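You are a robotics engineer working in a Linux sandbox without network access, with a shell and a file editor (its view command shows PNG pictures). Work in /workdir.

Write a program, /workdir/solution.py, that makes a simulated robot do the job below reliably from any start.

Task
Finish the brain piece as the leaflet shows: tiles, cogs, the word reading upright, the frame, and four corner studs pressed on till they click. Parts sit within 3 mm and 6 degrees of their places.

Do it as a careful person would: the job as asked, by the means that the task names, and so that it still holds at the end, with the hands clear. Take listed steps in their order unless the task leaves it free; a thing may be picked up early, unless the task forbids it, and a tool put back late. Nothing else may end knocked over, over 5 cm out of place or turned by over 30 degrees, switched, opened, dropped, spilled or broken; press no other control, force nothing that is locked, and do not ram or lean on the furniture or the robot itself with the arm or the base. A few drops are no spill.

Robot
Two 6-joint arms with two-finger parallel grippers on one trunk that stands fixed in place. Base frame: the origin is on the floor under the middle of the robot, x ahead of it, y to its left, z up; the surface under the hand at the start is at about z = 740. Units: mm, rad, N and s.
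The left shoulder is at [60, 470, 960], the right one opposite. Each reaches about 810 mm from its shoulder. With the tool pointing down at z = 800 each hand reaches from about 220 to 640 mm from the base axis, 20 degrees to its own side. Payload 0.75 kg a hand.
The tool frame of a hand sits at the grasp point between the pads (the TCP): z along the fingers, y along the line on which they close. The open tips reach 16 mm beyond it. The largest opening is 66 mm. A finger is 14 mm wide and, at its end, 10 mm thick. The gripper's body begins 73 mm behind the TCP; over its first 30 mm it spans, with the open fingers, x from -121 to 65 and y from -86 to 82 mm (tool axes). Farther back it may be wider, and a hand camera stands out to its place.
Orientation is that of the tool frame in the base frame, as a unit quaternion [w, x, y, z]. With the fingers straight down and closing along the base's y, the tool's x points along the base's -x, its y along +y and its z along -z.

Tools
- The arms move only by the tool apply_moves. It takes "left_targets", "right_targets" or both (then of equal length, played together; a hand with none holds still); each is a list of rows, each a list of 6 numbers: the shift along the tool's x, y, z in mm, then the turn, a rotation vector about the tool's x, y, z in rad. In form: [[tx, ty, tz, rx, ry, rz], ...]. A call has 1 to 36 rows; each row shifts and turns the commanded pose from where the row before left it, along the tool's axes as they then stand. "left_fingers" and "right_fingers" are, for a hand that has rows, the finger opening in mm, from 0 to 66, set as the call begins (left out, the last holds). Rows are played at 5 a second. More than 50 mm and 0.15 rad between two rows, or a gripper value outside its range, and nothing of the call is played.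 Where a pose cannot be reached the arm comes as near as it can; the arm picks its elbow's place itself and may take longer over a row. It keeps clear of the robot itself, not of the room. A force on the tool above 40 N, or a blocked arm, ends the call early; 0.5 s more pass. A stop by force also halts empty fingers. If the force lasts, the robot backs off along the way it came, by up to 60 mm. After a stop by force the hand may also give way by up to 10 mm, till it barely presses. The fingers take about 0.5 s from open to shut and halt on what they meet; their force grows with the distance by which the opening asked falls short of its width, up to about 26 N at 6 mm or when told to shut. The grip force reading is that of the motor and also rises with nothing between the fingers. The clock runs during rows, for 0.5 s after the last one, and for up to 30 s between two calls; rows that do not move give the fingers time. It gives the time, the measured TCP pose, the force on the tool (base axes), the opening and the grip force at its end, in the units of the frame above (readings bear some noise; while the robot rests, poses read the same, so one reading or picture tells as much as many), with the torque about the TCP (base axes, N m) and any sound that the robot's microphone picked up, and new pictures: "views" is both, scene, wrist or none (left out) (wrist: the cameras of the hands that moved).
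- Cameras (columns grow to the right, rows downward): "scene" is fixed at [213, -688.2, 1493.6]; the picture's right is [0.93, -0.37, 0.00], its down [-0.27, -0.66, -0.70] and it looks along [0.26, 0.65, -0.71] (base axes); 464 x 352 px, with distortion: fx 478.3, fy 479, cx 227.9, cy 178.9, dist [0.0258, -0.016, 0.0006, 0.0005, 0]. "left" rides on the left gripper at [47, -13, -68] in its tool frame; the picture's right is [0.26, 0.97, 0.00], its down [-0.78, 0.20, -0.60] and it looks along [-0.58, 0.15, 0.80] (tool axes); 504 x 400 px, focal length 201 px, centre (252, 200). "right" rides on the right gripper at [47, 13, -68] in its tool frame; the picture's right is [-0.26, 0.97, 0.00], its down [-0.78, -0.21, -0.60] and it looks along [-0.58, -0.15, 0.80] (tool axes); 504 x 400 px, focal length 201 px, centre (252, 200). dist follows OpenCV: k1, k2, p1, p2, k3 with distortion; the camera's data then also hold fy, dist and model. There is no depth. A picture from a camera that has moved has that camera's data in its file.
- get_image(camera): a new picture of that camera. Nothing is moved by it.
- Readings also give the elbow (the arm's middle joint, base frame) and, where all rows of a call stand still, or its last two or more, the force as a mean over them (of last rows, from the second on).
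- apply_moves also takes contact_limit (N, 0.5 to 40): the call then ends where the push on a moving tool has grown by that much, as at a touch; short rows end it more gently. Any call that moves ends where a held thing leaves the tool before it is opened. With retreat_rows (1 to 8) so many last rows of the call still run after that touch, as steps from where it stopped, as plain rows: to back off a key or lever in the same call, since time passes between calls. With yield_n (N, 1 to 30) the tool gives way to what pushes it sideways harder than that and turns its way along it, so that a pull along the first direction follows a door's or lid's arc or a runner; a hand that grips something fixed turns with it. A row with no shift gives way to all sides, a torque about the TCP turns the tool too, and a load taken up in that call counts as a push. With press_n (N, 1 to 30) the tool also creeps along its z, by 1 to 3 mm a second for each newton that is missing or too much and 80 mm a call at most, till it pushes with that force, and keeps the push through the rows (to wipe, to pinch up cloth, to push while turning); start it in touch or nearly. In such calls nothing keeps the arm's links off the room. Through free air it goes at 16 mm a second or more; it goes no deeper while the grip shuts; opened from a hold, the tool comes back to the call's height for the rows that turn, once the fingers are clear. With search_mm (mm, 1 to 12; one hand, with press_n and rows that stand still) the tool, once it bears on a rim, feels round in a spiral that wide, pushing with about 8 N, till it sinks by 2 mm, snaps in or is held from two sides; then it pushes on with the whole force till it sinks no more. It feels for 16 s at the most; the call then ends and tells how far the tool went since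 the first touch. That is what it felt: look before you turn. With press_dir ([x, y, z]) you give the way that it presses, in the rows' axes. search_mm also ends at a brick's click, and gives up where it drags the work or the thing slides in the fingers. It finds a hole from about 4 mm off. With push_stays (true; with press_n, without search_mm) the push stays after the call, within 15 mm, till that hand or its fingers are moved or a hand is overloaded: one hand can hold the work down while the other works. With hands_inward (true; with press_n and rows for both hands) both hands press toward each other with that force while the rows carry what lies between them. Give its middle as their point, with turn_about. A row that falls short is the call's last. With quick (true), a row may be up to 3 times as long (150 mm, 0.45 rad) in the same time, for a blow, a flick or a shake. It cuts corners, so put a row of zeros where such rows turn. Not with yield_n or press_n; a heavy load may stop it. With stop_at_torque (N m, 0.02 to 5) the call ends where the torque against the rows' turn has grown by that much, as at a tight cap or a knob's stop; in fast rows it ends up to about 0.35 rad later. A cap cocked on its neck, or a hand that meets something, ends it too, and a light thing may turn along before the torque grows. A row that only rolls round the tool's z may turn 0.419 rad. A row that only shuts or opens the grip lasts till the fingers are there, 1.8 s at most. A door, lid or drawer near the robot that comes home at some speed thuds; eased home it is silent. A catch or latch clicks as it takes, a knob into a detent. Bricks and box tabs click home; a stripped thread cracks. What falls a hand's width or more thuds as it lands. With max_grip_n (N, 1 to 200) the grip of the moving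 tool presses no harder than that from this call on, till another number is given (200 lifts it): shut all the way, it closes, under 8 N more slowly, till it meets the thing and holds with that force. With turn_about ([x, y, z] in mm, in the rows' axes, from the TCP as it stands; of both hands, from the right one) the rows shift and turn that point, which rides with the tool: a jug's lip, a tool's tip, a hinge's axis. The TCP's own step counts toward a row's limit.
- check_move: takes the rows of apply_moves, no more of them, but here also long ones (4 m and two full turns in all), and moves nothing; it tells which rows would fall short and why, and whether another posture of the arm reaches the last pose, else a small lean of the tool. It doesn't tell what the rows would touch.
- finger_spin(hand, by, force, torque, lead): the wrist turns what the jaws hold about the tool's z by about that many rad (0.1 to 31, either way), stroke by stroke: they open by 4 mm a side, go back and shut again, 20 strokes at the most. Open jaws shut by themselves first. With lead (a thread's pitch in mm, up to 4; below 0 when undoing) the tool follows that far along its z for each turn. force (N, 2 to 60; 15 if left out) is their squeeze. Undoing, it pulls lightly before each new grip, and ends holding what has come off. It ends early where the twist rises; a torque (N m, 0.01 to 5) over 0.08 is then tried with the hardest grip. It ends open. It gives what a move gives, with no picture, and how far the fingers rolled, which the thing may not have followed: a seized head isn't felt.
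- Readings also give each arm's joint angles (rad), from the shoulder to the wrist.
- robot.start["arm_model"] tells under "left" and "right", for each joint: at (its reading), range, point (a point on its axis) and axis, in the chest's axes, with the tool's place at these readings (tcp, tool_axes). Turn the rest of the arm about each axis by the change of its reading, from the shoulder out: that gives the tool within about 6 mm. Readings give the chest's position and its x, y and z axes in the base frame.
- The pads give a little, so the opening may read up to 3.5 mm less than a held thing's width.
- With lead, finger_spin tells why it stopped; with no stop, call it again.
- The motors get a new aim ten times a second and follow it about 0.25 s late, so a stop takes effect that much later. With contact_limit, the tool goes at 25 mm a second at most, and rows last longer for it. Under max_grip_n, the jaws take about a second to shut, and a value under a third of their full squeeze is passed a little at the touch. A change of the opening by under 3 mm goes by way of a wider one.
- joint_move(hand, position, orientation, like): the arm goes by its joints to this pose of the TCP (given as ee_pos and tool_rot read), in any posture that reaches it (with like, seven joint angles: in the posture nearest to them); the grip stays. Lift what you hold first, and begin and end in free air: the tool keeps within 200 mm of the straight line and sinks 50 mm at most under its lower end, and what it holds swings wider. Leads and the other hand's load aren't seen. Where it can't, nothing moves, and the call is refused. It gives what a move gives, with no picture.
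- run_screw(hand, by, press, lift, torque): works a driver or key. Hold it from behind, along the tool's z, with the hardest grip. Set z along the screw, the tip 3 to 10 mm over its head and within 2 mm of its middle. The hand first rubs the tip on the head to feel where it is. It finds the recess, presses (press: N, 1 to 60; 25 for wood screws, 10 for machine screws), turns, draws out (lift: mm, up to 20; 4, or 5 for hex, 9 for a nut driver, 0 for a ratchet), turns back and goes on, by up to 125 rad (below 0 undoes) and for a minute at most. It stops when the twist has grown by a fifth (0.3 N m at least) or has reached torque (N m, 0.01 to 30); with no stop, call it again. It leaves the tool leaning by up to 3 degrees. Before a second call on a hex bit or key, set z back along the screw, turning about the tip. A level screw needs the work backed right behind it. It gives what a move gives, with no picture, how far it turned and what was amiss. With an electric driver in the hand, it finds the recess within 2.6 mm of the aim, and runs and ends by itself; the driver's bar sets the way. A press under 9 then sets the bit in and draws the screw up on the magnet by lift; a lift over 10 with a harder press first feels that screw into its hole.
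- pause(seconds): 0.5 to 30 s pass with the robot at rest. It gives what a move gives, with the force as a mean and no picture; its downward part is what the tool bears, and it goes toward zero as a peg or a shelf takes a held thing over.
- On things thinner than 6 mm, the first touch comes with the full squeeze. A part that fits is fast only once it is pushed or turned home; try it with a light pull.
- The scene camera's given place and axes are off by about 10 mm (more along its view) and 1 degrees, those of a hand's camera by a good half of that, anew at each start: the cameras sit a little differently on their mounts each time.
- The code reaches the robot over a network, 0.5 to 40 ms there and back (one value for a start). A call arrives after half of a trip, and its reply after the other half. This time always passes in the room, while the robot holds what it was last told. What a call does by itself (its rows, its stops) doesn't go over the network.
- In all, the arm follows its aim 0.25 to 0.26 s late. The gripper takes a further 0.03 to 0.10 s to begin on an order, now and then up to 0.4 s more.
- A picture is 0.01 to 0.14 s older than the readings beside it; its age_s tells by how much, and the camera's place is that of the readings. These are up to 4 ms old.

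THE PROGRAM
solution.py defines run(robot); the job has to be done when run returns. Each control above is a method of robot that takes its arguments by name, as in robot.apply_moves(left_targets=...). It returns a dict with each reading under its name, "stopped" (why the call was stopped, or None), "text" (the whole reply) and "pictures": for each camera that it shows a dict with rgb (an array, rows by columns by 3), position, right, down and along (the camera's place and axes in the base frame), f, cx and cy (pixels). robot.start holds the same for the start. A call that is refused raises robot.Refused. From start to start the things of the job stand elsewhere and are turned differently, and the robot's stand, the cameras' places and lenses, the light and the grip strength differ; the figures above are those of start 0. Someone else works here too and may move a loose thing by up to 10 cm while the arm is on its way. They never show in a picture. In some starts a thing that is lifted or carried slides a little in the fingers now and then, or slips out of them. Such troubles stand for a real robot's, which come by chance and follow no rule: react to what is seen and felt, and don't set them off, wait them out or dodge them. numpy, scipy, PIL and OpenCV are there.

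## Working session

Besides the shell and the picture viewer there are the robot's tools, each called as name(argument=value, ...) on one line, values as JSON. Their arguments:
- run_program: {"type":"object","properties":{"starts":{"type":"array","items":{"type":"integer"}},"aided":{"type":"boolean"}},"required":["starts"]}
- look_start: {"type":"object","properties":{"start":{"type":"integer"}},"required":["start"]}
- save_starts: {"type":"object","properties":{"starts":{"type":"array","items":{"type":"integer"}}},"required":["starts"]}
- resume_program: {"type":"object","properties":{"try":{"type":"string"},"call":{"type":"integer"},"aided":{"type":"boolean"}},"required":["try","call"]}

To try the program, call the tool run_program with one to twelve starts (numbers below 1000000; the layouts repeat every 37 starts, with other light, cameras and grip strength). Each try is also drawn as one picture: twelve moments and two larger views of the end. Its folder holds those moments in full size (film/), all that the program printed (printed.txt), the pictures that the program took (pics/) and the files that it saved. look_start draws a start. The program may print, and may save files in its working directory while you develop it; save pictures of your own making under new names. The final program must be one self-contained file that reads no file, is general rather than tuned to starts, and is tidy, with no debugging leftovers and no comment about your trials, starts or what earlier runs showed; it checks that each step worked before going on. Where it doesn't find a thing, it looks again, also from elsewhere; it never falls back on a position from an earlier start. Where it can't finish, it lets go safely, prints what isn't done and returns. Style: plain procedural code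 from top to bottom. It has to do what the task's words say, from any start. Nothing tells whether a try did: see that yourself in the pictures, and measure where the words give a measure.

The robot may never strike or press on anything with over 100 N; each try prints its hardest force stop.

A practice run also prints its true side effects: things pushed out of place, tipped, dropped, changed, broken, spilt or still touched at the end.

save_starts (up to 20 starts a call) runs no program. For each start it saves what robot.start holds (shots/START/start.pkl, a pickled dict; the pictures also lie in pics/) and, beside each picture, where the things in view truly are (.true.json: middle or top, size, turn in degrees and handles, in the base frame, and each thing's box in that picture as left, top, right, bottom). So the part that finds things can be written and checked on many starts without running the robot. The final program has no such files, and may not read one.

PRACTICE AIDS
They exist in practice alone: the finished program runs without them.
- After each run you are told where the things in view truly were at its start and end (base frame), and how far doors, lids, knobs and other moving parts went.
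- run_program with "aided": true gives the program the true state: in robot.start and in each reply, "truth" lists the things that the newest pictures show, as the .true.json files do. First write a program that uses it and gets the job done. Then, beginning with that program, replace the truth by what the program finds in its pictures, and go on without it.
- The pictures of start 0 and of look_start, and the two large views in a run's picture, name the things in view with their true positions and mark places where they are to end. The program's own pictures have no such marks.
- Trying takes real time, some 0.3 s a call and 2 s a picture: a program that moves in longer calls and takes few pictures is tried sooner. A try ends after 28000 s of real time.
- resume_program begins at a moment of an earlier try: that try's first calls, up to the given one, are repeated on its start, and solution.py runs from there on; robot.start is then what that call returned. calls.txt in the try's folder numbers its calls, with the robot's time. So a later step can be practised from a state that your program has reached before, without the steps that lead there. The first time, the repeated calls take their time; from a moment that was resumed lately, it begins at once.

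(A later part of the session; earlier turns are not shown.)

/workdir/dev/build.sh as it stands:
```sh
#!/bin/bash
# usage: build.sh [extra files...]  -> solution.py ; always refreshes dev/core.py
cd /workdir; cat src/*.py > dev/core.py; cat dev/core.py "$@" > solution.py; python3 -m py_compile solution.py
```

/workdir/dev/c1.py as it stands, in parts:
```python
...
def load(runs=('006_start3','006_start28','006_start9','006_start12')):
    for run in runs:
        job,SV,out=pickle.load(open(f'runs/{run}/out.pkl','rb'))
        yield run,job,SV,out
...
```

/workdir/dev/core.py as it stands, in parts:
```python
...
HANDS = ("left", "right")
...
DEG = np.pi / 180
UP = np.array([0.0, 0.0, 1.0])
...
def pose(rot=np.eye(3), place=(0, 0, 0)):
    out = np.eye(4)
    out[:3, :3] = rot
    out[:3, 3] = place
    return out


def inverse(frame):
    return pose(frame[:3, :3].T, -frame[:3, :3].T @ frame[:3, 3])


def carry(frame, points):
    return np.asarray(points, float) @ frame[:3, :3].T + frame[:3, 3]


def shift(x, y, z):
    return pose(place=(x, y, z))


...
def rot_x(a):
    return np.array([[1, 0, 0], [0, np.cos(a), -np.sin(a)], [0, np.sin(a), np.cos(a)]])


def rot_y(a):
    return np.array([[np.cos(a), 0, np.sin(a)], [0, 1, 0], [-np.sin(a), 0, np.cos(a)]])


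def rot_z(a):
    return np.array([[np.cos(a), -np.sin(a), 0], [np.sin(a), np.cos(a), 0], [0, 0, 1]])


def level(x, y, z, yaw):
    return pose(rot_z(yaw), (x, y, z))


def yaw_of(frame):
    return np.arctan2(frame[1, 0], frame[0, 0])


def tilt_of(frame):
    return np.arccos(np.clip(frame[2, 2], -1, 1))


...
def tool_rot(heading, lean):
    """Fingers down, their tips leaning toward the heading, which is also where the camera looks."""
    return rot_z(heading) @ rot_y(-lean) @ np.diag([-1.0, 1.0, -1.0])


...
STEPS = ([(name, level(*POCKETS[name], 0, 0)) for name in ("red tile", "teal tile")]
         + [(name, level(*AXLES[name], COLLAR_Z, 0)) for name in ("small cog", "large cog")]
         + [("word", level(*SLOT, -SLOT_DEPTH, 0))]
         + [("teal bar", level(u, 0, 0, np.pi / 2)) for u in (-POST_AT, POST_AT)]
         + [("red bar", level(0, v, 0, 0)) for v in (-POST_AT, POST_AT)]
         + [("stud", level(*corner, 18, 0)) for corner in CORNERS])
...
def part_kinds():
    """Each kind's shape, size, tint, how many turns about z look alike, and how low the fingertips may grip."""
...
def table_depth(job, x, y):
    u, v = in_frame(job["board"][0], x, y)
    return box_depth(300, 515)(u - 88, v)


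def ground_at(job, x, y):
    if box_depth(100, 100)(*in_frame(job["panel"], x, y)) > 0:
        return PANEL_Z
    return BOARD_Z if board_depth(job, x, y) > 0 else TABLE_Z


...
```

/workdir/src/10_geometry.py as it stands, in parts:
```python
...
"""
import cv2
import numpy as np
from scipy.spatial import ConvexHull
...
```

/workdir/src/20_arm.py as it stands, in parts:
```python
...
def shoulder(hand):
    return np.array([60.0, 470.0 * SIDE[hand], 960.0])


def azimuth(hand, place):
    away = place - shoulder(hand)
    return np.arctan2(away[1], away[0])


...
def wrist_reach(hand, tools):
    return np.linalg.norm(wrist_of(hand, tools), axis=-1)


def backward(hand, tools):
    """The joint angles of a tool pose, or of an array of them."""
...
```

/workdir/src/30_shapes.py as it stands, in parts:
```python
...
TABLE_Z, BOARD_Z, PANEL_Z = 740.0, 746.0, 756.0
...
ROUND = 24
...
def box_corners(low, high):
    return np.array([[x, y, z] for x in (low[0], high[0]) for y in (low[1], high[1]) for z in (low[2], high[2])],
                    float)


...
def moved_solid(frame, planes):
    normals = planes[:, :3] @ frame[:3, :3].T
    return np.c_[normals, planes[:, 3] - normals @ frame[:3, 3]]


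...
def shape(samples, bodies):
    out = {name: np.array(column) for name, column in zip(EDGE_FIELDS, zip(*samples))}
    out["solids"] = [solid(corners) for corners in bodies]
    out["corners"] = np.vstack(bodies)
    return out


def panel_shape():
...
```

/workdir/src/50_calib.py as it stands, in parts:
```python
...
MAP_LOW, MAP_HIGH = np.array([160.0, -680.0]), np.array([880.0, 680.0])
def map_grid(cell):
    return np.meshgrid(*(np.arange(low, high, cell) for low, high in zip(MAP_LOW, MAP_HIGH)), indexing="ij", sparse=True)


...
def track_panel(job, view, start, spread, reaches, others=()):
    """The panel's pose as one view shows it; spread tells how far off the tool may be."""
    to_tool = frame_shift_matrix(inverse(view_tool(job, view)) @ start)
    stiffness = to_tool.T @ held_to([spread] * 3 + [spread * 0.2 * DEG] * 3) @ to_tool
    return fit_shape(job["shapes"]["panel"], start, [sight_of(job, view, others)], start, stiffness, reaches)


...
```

```bash
cd /workdir; cat > src/70_plan.py <<'E'
# ---------------------------------------------------------------- planning

PLANNED_REACH = 596.0
LEANS = np.arange(-30, 41, 5) * DEG
# Cuts through a finger: z, x from and to, and y from and to beyond the tip.
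FINGER_CUTS = [(16.5, -2, 9, 0, 4), (10, -4, 10.5, 0, 7), (2, -6.5, 11.5, 1, 10), (-8, -10, 13.5, 2, 13),
               (-21, -14, 16, 3, 18), (-35, -19, 20, 4, 45), (-55, -26, 24, 6, 55)]
BODY_POINTS = ([(x, y, -73) for x in (-35, 35) for y in (-86, -43, 0, 43, 86)]
               + [(x, y, z) for y in (-28, 0, 28) for x, z in ((65, -70), (47, -60), (-80, -73), (-121, -73), (-121, -135))]
               + [(x, y, -200) for x in (-45, 45) for y in (-45, 45)])
TIP = np.array([3.5, 0, 16.2])


def obstacles(job, skip=None):
    return ([job["board"], job["leaflet"], (job["panel"], job["panel shape"])]
            + [(thing["pose"], thing["kind"]) for thing in job["placed"] + job["loose"] if thing is not skip])


def height_maps(job, skip=None):
    """The height of everything on a millimetre grid: with a slight margin, with a wide one, and its lows."""
    x, y = map_grid(1.0)
    top = np.full((x.size, y.size), TABLE_Z, np.float32)
    for frame, model in obstacles(job, skip):
        corners = carry(frame, model["corners"])[:, :2] - MAP_LOW
        rows, columns = (slice(max(int(low), 0), max(int(high) + 2, 0)) for low, high in zip(corners.min(0), corners.max(0)))
        for planes in model["solids"]:
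            nx, ny, nz, offset = moved_solid(frame, planes).T[..., None, None]
            nz = np.where(abs(nz) < 1e-6, 1e-6, nz)
            z = -(nx * x[rows] + ny * y[:, columns] + offset) / nz
            upper, lower = np.where(nz > 0, z, np.inf).min(0), np.where(nz < 0, z, -np.inf).max(0)
            top[rows, columns] = np.maximum(top[rows, columns], np.where(upper > lower, upper, 0))
    near, wide = (cv2.getStructuringElement(cv2.MORPH_ELLIPSE, (size, size)) for size in (5, 17))
    return {"near": cv2.dilate(top, near), "wide": cv2.dilate(top, wide),
            "low": cv2.erode(np.where(table_depth(job, x, y) > 0, top, np.float32(0)), wide)}


def look_up(heights, points):
    cells = np.clip(np.round(points[..., :2] - MAP_LOW).astype(int), 0, np.array(heights.shape) - 1)
    return heights[cells[..., 0], cells[..., 1]]


def hand_points(widths, gap):
    """Points on the hand, for each width of a grip that opens by the gap on each side."""
    fingers = np.array([(x, side * y, z, side) for z, x0, x1, y0, y1 in FINGER_CUTS for side in (-1, 1)
                        for x in (x0, (x0 + x1) / 2, x1) for y in (y0, (y0 + y1 + gap) / 2, y1 + gap)])
    points = np.vstack([fingers, np.c_[BODY_POINTS, np.zeros(len(BODY_POINTS))]])
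    return points[:, :3] + np.multiply.outer(np.asarray(widths) / 2, np.outer(points[:, 3], [0, 1, 0]))


def carry_all(frames, points):
    return points @ frames[..., :3, :3].swapaxes(-1, -2) + frames[..., None, :3, 3]


def within_limits(hand, tools, reach):
    joints = backward(hand, tools) / DEG
    return ((wrist_reach(hand, tools) < reach) & (joints[..., 1] < 64) & (joints[..., 2] < 65) & (abs(joints[..., 3]) < 75)
            & (joints[..., 4] > 18) & (joints[..., 4] < 118) & (abs(joints[..., 5]) < 165))


def tool_costs(world, hand, tools, widths, gap):
    """How awkward each tool pose is; endless where the arm can't take it or the hand would touch something."""
    costs = np.full(tools.shape[:-2], np.inf)
    able = within_limits(hand, tools, PLANNED_REACH)
    tools = tools[able]
    points = carry_all(tools, hand_points(np.broadcast_to(widths, able.shape)[able], gap))
    touching, crowded = (points[..., 2] - look_up(world[name], points) < 0.3 for name in ("near", "wide"))
    joints = backward(hand, tools)
    cost = (((1 + tools[:, 2, 2]) * 12) + (tools[:, 2, 1] / 0.12) ** 2 + (joints[:, 5] / 2.5) ** 2 + (joints[:, 3] / 0.9) ** 2
            + (np.maximum(wrist_reach(hand, tools) - 560, 0) / 28) ** 2 + 0.25 * crowded.sum(1))
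    costs[able] = np.where(touching.any(1), np.inf, cost)
    return costs


def resting_frame(thing):
    """The frame at a part's middle, within the part, whose axes are its own and whose z points up the most."""
    rot = max(Rotation.create_group("O").as_matrix(), key=lambda rot: (thing["pose"][:3, :3] @ rot)[2, 2] + 1e-3 * rot.trace())
    return pose(np.round(rot), UP * thing["kind"]["size"][2] / 2)


def grasp_table(kind, rest):
    """The ways to hold a part that rests like this: tool poses in the part's frame, like ones along the first axis."""
    upright, on_end = rest[2, 2] > 0.5, abs(rest[2, 2]) > 0.5
    extent, rows = abs(rest[:3, :3]).T @ kind["size"], []
    turns = kind["turns"] if upright else 1
    count = ROUND if kind["turns"] == ROUND and on_end else 4
    offsets = {200: np.arange(-20, 66, 8), 60: (-14, 0, 14)}.get(kind["size"][0], (0,))
    for heading in np.arange(count // turns) * 2 * np.pi / count:
        closing = rot_z(heading)[:, 1]
        width = kind["size"][0] if count == ROUND else abs(closing) @ extent
        if width > 61 or (kind["turns"] == ROUND and abs(rest[2, :3] @ closing) > 0.5):
            continue
        for lean in LEANS:
            for offset, higher in [(offset, higher) for offset in (offsets if width < 50 else (0,)) for higher in (0, 3)]:
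                if upright:
                    contact = UP * (kind["grip"] + 5.5 * abs(np.sin(lean)) + higher - extent[2] / 2)
                else:
                    contact = UP * (higher / 2 - 1) - rest[2, :3] * (2.5 if kind["turns"] == ROUND else 0)
                rot = tool_rot(heading, lean)
                tool = rest @ pose(rot, contact - offset * rot_z(heading)[:, 0] - rot @ TIP)
                cost = higher * 0.6 + 3 * (width > 50) + (((offset - 44) / 30) ** 2 if extent[0] > 100 else abs(offset) / 10)
                rows.append(([level(0, 0, 0, turn * 2 * np.pi / turns) @ tool for turn in range(turns)], width, cost, lean, heading))
    table = dict(zip(("tools", "width", "cost", "lean", "heading"), map(np.array, zip(*rows))))
    return dict(table, tools=table["tools"].swapaxes(0, 1))


def grasp_costs(world, hand, frame, table, gap, wanted=True):
    """For each way to hold a part at this pose, its cost and which of the like ones is best."""
    costs = np.full(table["tools"].shape[:2], np.inf)
    wanted = np.broadcast_to(wanted, costs.shape[1])
    if wanted.any():
        costs[:, wanted] = tool_costs(world, hand, frame @ table["tools"][:, wanted], table["width"][wanted], gap)
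    return costs.min(0), costs.argmin(0)


def free_spots(job, world, kind, yaws):
    """Level poses on bare, flat ground with room for a part and the fingers round it."""
    half = kind["size"][:2] / 2 + [4, 12] if kind["size"][0] > 100 else np.full(2, kind["size"][0] / 2 + 14)
    steps = [np.linspace(-reach, reach, int(reach / 6) + 2) for reach in half]
    patch = np.array([(u, v, 0) for u in steps[0] for v in steps[1]])
    spots = np.array([level(x, y, 0, yaw) for x in np.arange(230, 620, 12.0) for y in np.arange(-360, 361, 24.0) for yaw in yaws])
    points = carry_all(spots, patch)
    spots[:, 2, 3] = look_up(world["near"], points).max(1)
    lows = look_up(world["low"], carry_all(spots, patch * [*np.maximum(1 - 16 / half, 0), 0])).min(1)
    return spots[(spots[:, 2, 3] < BOARD_Z + 0.5) & (spots[:, 2, 3] - lows < 0.5)]


def plan_entry(hand, table, choice, like, target, final):
    return {"hand": hand, "grasp": table["tools"][like, choice], "width": table["width"][choice], "target": target,
            "final": final}


def plan_transfer(job, world, thing, goal, table, picks):
    """Straight to the goal if one hand can do that, else to a spot from which one can; None if there is no way."""
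    kind = thing["kind"]
    places = {hand: grasp_costs(world, hand, goal, table, 2.5)[0] + table["cost"] for hand in HANDS}
    hand = min(HANDS, key=lambda hand: (picks[hand][0] + places[hand]).min())
    choice = np.argmin(picks[hand][0] + places[hand])
    if np.isfinite(picks[hand][0][choice] + places[hand][choice]) and not thing.get("askew"):
        return plan_entry(hand, table, choice, picks[hand][1][choice], goal, True)
    spots = free_spots(job, world, kind, np.arange(0, 360 / kind["turns"], 30) * DEG)
    giver, taker = (min(HANDS, key=lambda hand: costs[hand].min()) for costs in ({h: picks[h][0] for h in HANDS}, places))
    far = np.maximum(*(np.linalg.norm(spots[:, :2, 3] - shoulder(hand)[:2], axis=1) for hand in (giver, taker)))
    near = np.linalg.norm(spots[:, :2, 3] - thing["pose"][:2, 3], axis=1)
    best, found = (np.inf, None), 0
    for spot in spots[np.argsort(np.maximum(far, 480) + 0.1 * near)][:500]:
        onward = min((grasp_costs(world, hand, spot, table, 5, np.isfinite(places[hand]))[0] + places[hand]).min() for hand in HANDS)
        for hand in HANDS if np.isfinite(onward) else ():
            puts, likes = grasp_costs(world, hand, spot, table, 5, np.isfinite(picks[hand][0]))
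            costs = onward + puts + picks[hand][0] + table["cost"]
            choice = np.argmin(costs)
            found += np.isfinite(costs[choice])
            if costs[choice] < best[0]:
                best = costs[choice], plan_entry(hand, table, choice, picks[hand][1][choice], spot, False)
        if found > 25:
            break
    return best[1]


def plan_turn(job, world, thing, rest, table, picks):
    """Tips a part that isn't upright by a quarter turn, or else brings it to where that can be done."""
    kind, best = thing["kind"], (np.inf, None)
    spots = free_spots(job, world, kind, [0.0])
    wanted_tilt = 0 if rest[2, 2] > -0.5 else np.pi / 2
    for hand in HANDS:
        away = np.linalg.norm(spots[:, :2, 3] - shoulder(hand)[:2], axis=1)
        awkward = ((away - 400) / 60) ** 2 + np.linalg.norm(spots[:, :2, 3] - thing["pose"][:2, 3], axis=1) / 200
        for choice in np.flatnonzero(np.isfinite(picks[hand][0])):
            for turn, extra in ((0, 30), (-60, 3), (60, 3), (-70, 0), (70, 0)):
                tipped = pose(rot_y(-turn * DEG) @ rot_z(-table["heading"][choice])) @ inverse(rest)
                if not -32 < table["lean"][choice] / DEG + turn < 42 or (turn and abs(tilt_of(tipped) - wanted_tilt) > 35 * DEG):
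                    continue
                tipped[2, 3] -= carry(tipped, kind["corners"])[:, 2].min()
                for index in np.argsort(awkward)[:12:3]:
                    targets = np.array([spots[index] @ level(0, 0, 0, azimuth(hand, spots[index, :3, 3]) + aside * DEG) @ tipped
                                        for aside in (0, -30, 30)])
                    costs = tool_costs(world, hand, targets @ table["tools"][0, choice], table["width"][choice], 5)
                    cost = costs.min() + picks[hand][0][choice] + table["cost"][choice] + extra + awkward[index]
                    if cost < best[0]:
                        best = cost, plan_entry(hand, table, choice, 0, targets[np.argmin(costs)], False)
    return best[1]


def plan_move(job, thing, goal):
    """The next pick and put that brings a part toward its goal."""
    world, rest = height_maps(job, thing), resting_frame(thing)
    table = grasp_table(thing["kind"], rest)
    for gap in (5, 2.5):
        picks = {hand: grasp_costs(world, hand, thing["pose"], table, gap) for hand in HANDS}
        if rest[2, 2] > 0.5:
            plan = plan_transfer(job, world, thing, goal, table, picks)
        else:
            plan = plan_turn(job, world, thing, rest, table, picks)
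        if plan:
            return dict(plan, gap=gap)
    return None


E
sed -i 's/job\["shapes"\]\["panel"\]/job["panel shape"]/' src/*.py
cat > dev/p1.py <<'E'
import sys,pickle,time; sys.path.insert(0,'dev'); from core import *
np.set_printoptions(suppress=True,linewidth=200,precision=1)
T=pickle.load(open('dev/truth0.pkl','rb'))
NAME={'red flower tile':'red tile','teal flower tile':'teal tile','small cog':'small cog','large cog':'large cog','word block':'word','teal frame bar':'teal bar','red frame bar':'red bar','corner stud':'stud'}
K=part_kinds(); PS=panel_shape()
def mk(S):
    p=[t for t in T[S] if 'panel' in t['name']][0]; b=[t for t in T[S] if 'board' in t['name']][0]
    job={'kinds':K,'panel shape':PS,'panel':level(*p['centre'][:2],756,p['yaw']*DEG),'placed':[],'loose':[]}
    B=level(*b['centre'][:2],740,(b['yaw']+90)*DEG); job['board']=B,shape([], [box_corners((-160, -390, -5), (160, 390, 6))])
    stand = [[x, y, z] for y in (-212.0, 212.0) for x, z in ((-5, 0), (-5, 6), (128, 268), (200, 268), (200, 0))]
    job['leaflet']=B@shift(176,0,0),shape([],[np.array(stand)])
    for t in T[S]:
        if t['name'] in NAME:
            k=K[NAME[t['name']]]; c=np.array(t['centre'],float); R=rot_z(t['yaw']*DEG)
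            if t['tilt']>60: R=R@rot_x(t['tilt']*DEG)
            elif t['tilt']>2: c[2]=746+k['size'][2]/2
            else: c[2]=t['foot_top_z'][0]+k['size'][2]/2
            job['loose'].append({'kind':k,'pose':pose(R,c)@shift(0,0,-k['size'][2]/2)})
    return job
for S in map(int,sys.argv[1:]) if len(sys.argv)>1 else range(37):
    job=mk(S); line=[]; t0=time.time()
    for name,g in STEPS:
        goal=job['panel']@g
        th=min((t for t in job['loose'] if t['kind']['name']==name),key=lambda t:np.linalg.norm(t['pose'][:2,3]-goal[:2,3])); s=''
        for n in range(6):
            pl=plan_move(job,th,goal)
            if not pl: s+='FAIL%s'%th['pose'][:2,3]; break
            tool=th['pose']@pl['grasp']; s+='%s%d'%(pl['hand'][0],round(np.degrees(np.arctan2(tool[2,0],-tool[2,2]))))
            th['pose']=pl['target']
            if pl['final']: break
            r=resting_frame(th); f=th['pose']@r; th['pose']=level(*f[:2,3],ground_at(job,*f[:2,3])+(abs(r[:3,:3]).T@th['kind']['size'])[2]/2,yaw_of(f))@inverse(r); s+='>(%d,%d)'%tuple(f[:2,3])
        job['loose']=[t for t in job['loose'] if t is not th]; th['pose']=goal; job['placed'].append(th); line.append(s)
    print(S,' '.join(line),'%.0fs'%(time.time()-t0),flush=True)
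E
bash dev/build.sh; (python3 dev/p1.py $(seq 0 18) > /tmp/a.txt 2>&1 & python3 dev/p1.py $(seq 19 36) > /tmp/b.txt 2>&1; wait); cat /tmp/a.txt /tmp/b.txt
```

```text
0 r-15>(458,-360)r30>(470,-360)r0 r-25 r-10 l-5 r-15 l10 l0>(302,0)r0 r0 r-10 l0 l-20 r0 r-5 7s
1 r0 r-5 r-20 l-5 r5 l10 l0>(302,-72)r0 r0 r-10 l0 r-35 r0 l0>(302,0)r-5 6s
2 r-10 l20 r-35 l0 FAIL[613.  14.] l0 l-15 r0 r-10>(302,0)l-10 l0 l-5 r-5 r-20 17s
3 r-15 l-15 r-15 l-15 FAIL[ 721. -243.] l0>(302,-48)r-10 l0 r-10>(302,-48)l0 r0 r-40>(362,144)l-20 r-10 l-15 l-40>(446,360)l-15 31s
4 r-5 l25 l-25 l0 r-5 l0 l0>(434,216)l-30 r0 r-25 l0 l-10 r0 r-15 6s
5 r0 l-30>(302,-120)r-5 l-10 l-5 l-20 l10 l0>(302,0)r0 r0 r-10 l0 r-35 r0 r-5 6s
6 r-15 l0>(302,72)r-10 r-15 l-5 r-40>(470,-336)r5 l10 l-10>(302,-144)r0 r0 r-10 l0 l-20 r0 r-5 11s
7 r15 r-10 r0 l-15>(374,144)r-35 FAIL[608. -82.] l0>(302,0)r0 l-5 r-10 r0 r0 r0 FAIL[612. -21.] l0 21s
8 r-5 l-10 l0 l0 l5 l0 l0 r0 FAIL[ 612. -101.] l0 l-20 r0 l-25 26s
9 r0 l-40 r-20 l-5 l-30>(374,192)l-10 l5 l0>(302,0)r0 r0 r-25 l0 l-20 r0 r-10 11s
10 l-10 l0 r0 r-25 l-20 l0>(230,96)r0 l0 r5 r-10 r0 r0 l-10 l0 5s
11 r-10 l-20 r-40 l0 l-20>(398,240)l-5 l0 l30 r0 r-10>(302,-120)l-10 l0 l-15 l-10 l-35 6s
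12 r0 l-25 r-30 l0 r5 l0 l-5>(254,-120)r0 r0 r-10 l0 l-5 r0 r-5 5s
13 r-35 r-35 r-20 l-5 r5 l10 l0>(302,0)r0 r0 r-10 l-15 l-35 r0 r-5 5s
14 r-25 l-5 l-35 l0 l20 l0 l-5 r-10 r-25>(302,96)l-5 l0 l-25 r-5 r-30 4s
15 r-10 r25 r30 l-5 r30>(506,-336)r-10 l10 l0>(350,0)r0 r0 FAIL[ 665. -245.] l-35 FAIL[628. -83.] r0 r-20 18s
16 r-10 l-15 r-20 l0 FAIL[630.  18.] l25 l0 r0>(398,-192)l-35 r0 l-20 r-10 l0 r0 17s
17 r0 l20 l0 l0 r-5 l0 l0>(254,0)r0 r0 r-10 l0 l-5 r0 r-30 5s
18 r-10 l-5 r-15 l0 r-20 FAIL[632. 151.] l0 r0>(302,-192)l-25 r0 l-5 r-15 r-15 r0 18s
19 r0 r-30 r-20 l-15 l-30 l20 l0>(350,-24)r0 r0 r-35 l0 l-35 r0 r15 8s
20 r0 l-20 l-30 l0 l-5 l0 l0>(254,0)r0 r0 r-10 l0 r-25>(254,120)l-5 l-15 r-10 6s
21 r-10 l20 r-35 l0 FAIL[610.  -6.] l0 l-10 r0 r-10>(302,0)l-10 l-15 l-5 r0 r-20 15s
22 r-15 l-10 r-40 l0 l5 l15 l0 FAIL[588. -74.] r0 l0 l-25 l0 r0 23s
23 r0 FAIL[574. -45.] r0 l-10 l-25 l20 l0>(254,0)r0 r0 r-5 l0 r-20 r0 r0 9s
24 r-40 l0 r0>(362,-48)l-10 l0 FAIL[608. -36.] FAIL[624. 146.] l0 r0>(350,-120)l-10 r-20 l-5 r-30 l-5 l-5 24s
25 r0 r-5 r-40 l-5 r-5 l10 l0>(302,0)r0 r0 r-10 l-35 r-35 r-20 l0>(302,0)r-5 7s
26 r0 r-5 r-10 l-5 r-25 l10 l-5>(302,-120)r0 r0 r-10 l0 l-20 r0 r-5 5s
27 r0 FAIL[618.  35.] r-5 l-15 r5 l25 l0>(302,96)r-5 r0 r-5 r0 r-25 r0 r-15 10s
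28 l-10 l-20 r-35 l-10 l-20>(518,336)l-5 l0 l30 r0 r-10>(302,0)l-10 l-40>(362,216)l0>(362,216)l0>(374,216)l0>(374,216)l0>(374,216)l0>(374,216) r-10>(302,-24)l-5 r-10 l-35 15s
29 r15 l-5 r0 l-20 l-35 l-10>(530,24)r-25 l0 r-15 r0 l-35 r0 l0 l0 8s
30 r-20 l-10 r0 l-15 r-25 l0 l30 r-5 r0 r0 l-40>(314,144)l-30>(302,144)l0 r-20 l-25 12s
31 r0 l-35 r0 l-40 r15 l-10 l0>(350,72)r-5 r10 r0 r0 l-5 r0 r-10 5s
32 r-5 l0>(302,48)r-5 r-15 l-5 l-30 l10 l0>(302,0)r0 r0 r-10 l-10 l-40 r0 r-5 5s
33 l-10 l-20 r-15 l0 r5 l0 l0>(254,0)r0 r0 r-10 l0 r-35 r0 r-5 5s
34 r0 l0>(302,24)r-5 r-15 l-5 l-40 l10 l0>(302,-48)r0 r0 r-10 l0 l-20 r0 r-15 10s
35 r0 l0>(350,0)r0 FAIL[607.   5.] l-40 r5 r0 l-15 r0 r0 r-20 r0 l-10 l0>(302,0)r0 10s
36 r0 l-20 l0 l0 l-20 l0 l-35 r0 r-10 l0 l-25 r0 r20 3s
```

```bash
cd /workdir; python3 - <<'E'
def sub(path,a,b,new):
    s=open(path).read(); i=s.index(a); j=s.index(b,i) if b else len(s); open(path,'w').write(s[:i]+new+s[j:])
P='src/70_plan.py'
s=open(P).read()
s=s.replace("LEANS = np.arange(-30, 41, 5) * DEG","LEANS = np.arange(-30, 51, 5) * DEG")
s=s.replace("((65, -70), (47, -60), (-80, -73), (-121, -73), (-121, -135))","((68, -73), (47, -64), (-80, -73), (-121, -73), (-121, -135))")
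open(P,'w').write(s)
sub(P,'def grasp_table','def grasp_costs','''def grasp_table(kind, rest, rough=False):
    """The ways to hold a part that rests like this: tool poses in the part's frame, like ones along the first axis.

    Rough ways meet the part askew; they only serve to fetch it from where no square grip reaches.
    """
    upright, on_end, is_round = rest[2, 2] > 0.5, abs(rest[2, 2]) > 0.5, kind["turns"] == ROUND
    extent, rows = abs(rest[:3, :3]).T @ kind["size"], []
    turns, count = kind["turns"] if upright else 1, ROUND if is_round and on_end else 4
    offsets = {200: np.arange(-20, 66, 16 if rough else 8), 60: (-14, 0, 14)}.get(kind["size"][0], (0,))
    skews = np.array([0] if count == ROUND or not rough else [-30, -15, 0, 15, 30]) * DEG
    rolls = np.array([-18, -9, 0, 9, 18] if rough else [0]) * DEG
    for heading in np.arange(count // turns) * 2 * np.pi / count:
        ahead, closing = rot_z(heading).T[:2]
        width = kind["size"][0] if count == ROUND else abs(closing) @ extent
        if width > 61 or (is_round and abs(rest[2, :3] @ closing) > 0.5):
            continue
        for lean, offset, higher, skew, roll in product(LEANS, offsets if width < 50 else (0,), (0, 3), skews, rolls):
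            if upright:
                contact = UP * (kind["grip"] + 5.5 * abs(np.sin(lean)) + higher - extent[2] / 2)
            else:
                contact = UP * (higher / 2 - 1) - rest[2, :3] * 2.5 * is_round
            rot = rot_z(heading + skew) @ rot_x(roll) @ tool_rot(0, lean)
            wide = width / np.cos(skew) + 24 * abs(np.tan(skew)) + 10 * abs(np.sin(roll))
            cost = (0.6 * higher + 3 * (width > 50) + (skew / 0.2) ** 2
                    + (((offset - 44) / 30) ** 2 if extent[0] > 100 else abs(offset) / 10))
            if wide < 62:
                rows.append((rest @ pose(rot, contact - offset * ahead - rot @ TIP), wide, cost, lean, heading))
    table = dict(zip(("tools", "width", "cost", "lean", "heading"), map(np.array, zip(*rows))))
    return dict(table, tools=np.array([level(0, 0, 0, turn * 2 * np.pi / turns) @ table["tools"] for turn in range(turns)]))


''')
sub(P,'def free_spots','def plan_entry','''def free_spots(world, kind):
    """Level poses on bare, flat ground with room for a part and the fingers round it."""
    half = kind["size"][:2] / 2 + [4, 12] if kind["size"][0] > 100 else np.full(2, kind["size"][0] / 2 + 14)
    patch = np.array([(u, v, 0) for u, v in product(*(np.linspace(-reach, reach, int(reach / 6) + 2) for reach in half))])
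    places = np.array(list(product(np.arange(230, 620, 12.0), np.arange(-408, 409, 24.0), [0])))
    found = []
    for yaw in np.arange(0, 360, 30) * DEG:
        spots = np.tile(level(0, 0, 0, yaw), (len(places), 1, 1))
        spots[:, :3, 3] = places
        spots[:, 2, 3] = look_up(world["near"], carry_all(spots, patch)).max(1)
        lows = look_up(world["low"], carry_all(spots, patch * [*np.maximum(1 - 16 / half, 0), 0])).min(1)
        found.append(spots[(spots[:, 2, 3] < BOARD_Z + 0.5) & (spots[:, 2, 3] - lows < 0.5)])
    return np.vstack(found)


''')
s=open(P).read()
s=s.replace('''    spots = free_spots(job, world, kind, np.arange(0, 360 / kind["turns"], 30) * DEG)
''','''    if not any(np.isfinite(picks[hand][0]).any() for hand in HANDS):
        return None
    spots = free_spots(world, kind)
    spots = spots[np.arctan2(spots[:, 1, 0], spots[:, 0, 0]) % (2 * np.pi) < 2 * np.pi / kind["turns"] - 0.01]
''')
open(P,'w').write(s)
sub(P,'def plan_turn',None,'''def plan_set_down(world, thing, rest, table, picks, turns):
    """Brings a part to a handy spot, tipping it toward upright by one of the given turns on the way."""
    kind, best = thing["kind"], (np.inf, None)
    spots = free_spots(world, kind)
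    wanted_tilt = 0 if rest[2, 2] > -0.5 else np.pi / 2
    for hand, turn in product(HANDS, np.array(turns) * DEG):
        away = np.linalg.norm(spots[:, :2, 3] - shoulder(hand)[:2], axis=1)
        awkward = ((away - 420) / 70) ** 2 + np.linalg.norm(spots[:, :2, 3] - thing["pose"][:2, 3], axis=1) / 200
        costs = picks[hand][0] + table["cost"] + 12 * (1 - np.cos(table["lean"] + turn)) + 3 * (abs(turn) < 65 * DEG)
        tipped = np.array([pose(rot_y(-turn) @ rot_z(-heading)) @ inverse(rest) for heading in table["heading"]])
        useful = (abs(np.arccos(np.clip(tipped[:, 2, 2], -1, 1)) - wanted_tilt) < 35 * DEG) | (turn == 0)
        costs[~useful | (table["lean"] + turn < LEANS[0] - 0.01) | (table["lean"] + turn > LEANS[-1] + 0.01)] = np.inf
        for choice in [choice for choice in np.argsort(costs)[:6] if np.isfinite(costs[choice])]:
            targets = spots @ shift(0, 0, -carry(tipped[choice], kind["corners"])[:, 2].min()) @ tipped[choice]
            tools = targets @ table["tools"][0, choice]
            order = np.argsort(awkward + 1e3 * ~within_limits(hand, tools, PLANNED_REACH))[:400]
            total = costs[choice] + awkward[order] + tool_costs(world, hand, tools[order], table["width"][choice], 5)
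            if len(total) and total.min() < best[0]:
                best = total.min(), plan_entry(hand, table, choice, picks[hand][1][choice],
                                               targets[order[np.argmin(total)]], False)
                best[1]["held"] = inverse(table["tools"][0, choice])
    return best[1]


def plan_move(job, thing, goal):
    """The next pick and put that brings a part toward its goal, or None."""
    world, rest = height_maps(job, thing), resting_frame(thing)
    for gap, rough in ((5, False), (2.5, False), (4, True)):
        table = grasp_table(thing["kind"], rest, rough)
        picks = {hand: grasp_costs(world, hand, thing["pose"], table, gap) for hand in HANDS}
        if rough:
            plan = None
        elif rest[2, 2] > 0.5:
            plan = plan_transfer(job, world, thing, goal, table, picks)
        else:
            plan = plan_set_down(world, thing, rest, table, picks, (-70, -60, 60, 70))
        if not plan and gap < 5:
            plan = plan_set_down(world, thing, rest, table, picks, (0,))
        if plan:
            return dict(plan, gap=gap, rough=rough)
    return None


''')
s=open('src/10_geometry.py').read()
s=s.replace("import cv2\n","from itertools import product\n\nimport cv2\n")
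open('src/10_geometry.py','w').write(s)
s=open('dev/p1.py').read()
s=s.replace("round(np.degrees(np.arctan2(tool[2,0],-tool[2,2]))))","round(np.degrees(np.arctan2(-tool[2,0],-tool[2,2]))))+'R'*pl['rough']+'g'*(pl['gap']<3)")
open('dev/p1.py','w').write(s)
E
bash dev/build.sh; (python3 dev/p1.py 0 2 3 7 8 9 15 16 > /tmp/a.txt 2>&1 & python3 dev/p1.py 18 21 22 23 24 27 28 30 35 > /tmp/b.txt 2>&1; wait); cat /tmp/a.txt /tmp/b.txt
```

```text
0 r15g>(494,-408)r-30>(482,-408)r0 r25 r10 l5 r15 l-10 l0>(302,0)r0 r0 r10 l0 l20 r0 r5 7s
2 r10 l-20 r35 l0 l45R>(398,216)l-5 l0 l15 r0 r10>(302,0)l10 l0 l5 r5 r20 8s
3 r15 l15 r15 l15 r45 l0>(302,-48)r10 l0 r10>(302,-48)l0 r0 r40>(362,144)l20 r10 l15 l45>(482,408)l15 22s
7 r-15 r10 r0 l50 r45 l0>(302,0)r0 l5 r10 r0 r0 r0 r45R>(410,-216)r35 l0 6s
8 r5 l10 l0 l0 l-5 l0 l0 r0 r15R>(422,-216)r15 l0 l20 r0 l25 7s
9 r0 l40 r20 l5 l30>(386,192)l10 l-5 l0>(302,0)r0 r0 r25 l0 l20 r0 r10 10s
15 r10 r-25 r-30 l5 r-30>(506,-336)r10 l-10 l0>(350,0)r0 r0 r10R>(470,-288)r0g>(470,-288)r0g>(470,-288)r0g>(470,-288)r0g>(470,-288)r0g>(470,-288) l35 r35R>(410,-216)r0>(350,-24)l20 r0 r20 31s
16 r10 l15 r20 l0 FAIL[630.  18.] l-25 l0 r0>(398,-192)l35 r0 l20 r10 l0 r0 13s
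18 r10 l5 r15 l0 r20 l15R>(422,216)l-20 l0 r0>(302,-192)l25 r0 l5 r15 r15 r0 14s
21 r10 l-20 r35 l0 l45>(446,216)l5 l0 l10 r0 r10>(302,0)l10 l15 l5 r0 r20 6s
22 r15 l10 r40 l0 l-5 l-15 l0 r10R>(410,-216)r0>(374,-168)l20 r0 l0 l25 l0 r0 19s
23 r0 r30R>(422,-240)r0 r0 l10 l25 l-20 l0>(254,0)r0 r0 r5 l0 r20 r0 r0 6s
24 r40 l0 r50 l0 r50>(386,-96)l20 l10R>(470,336)l-25 l0 r0>(350,-120)l10 r20 l5 r30 l5 l5 10s
27 r0 l45R>(410,216)l0>(302,0)r0 r5 l15 r-5 l-25 l0>(302,96)r5 r0 r5 r0 r25 r0 r15 9s
28 l10 l20 r35 l10 l20>(518,336)l5 l0 l-30 r0 r10>(302,0)l10 l40>(374,216)l-15>(386,216)l0 r10>(302,-24)l5 r10 l35 10s
30 r20 l10 r0 l15 r25 l0 l-30 r5 r0 r0 l40>(302,144)l0g>(314,144)l-15>(326,144)l0 r20 l25 8s
35 r0 l0>(350,0)r0 l45R>(410,216)l0>(362,24)r5 l40 r-5 r0 l15 r0 r0 r20 r0 l10 l0>(302,0)r0 8s
```

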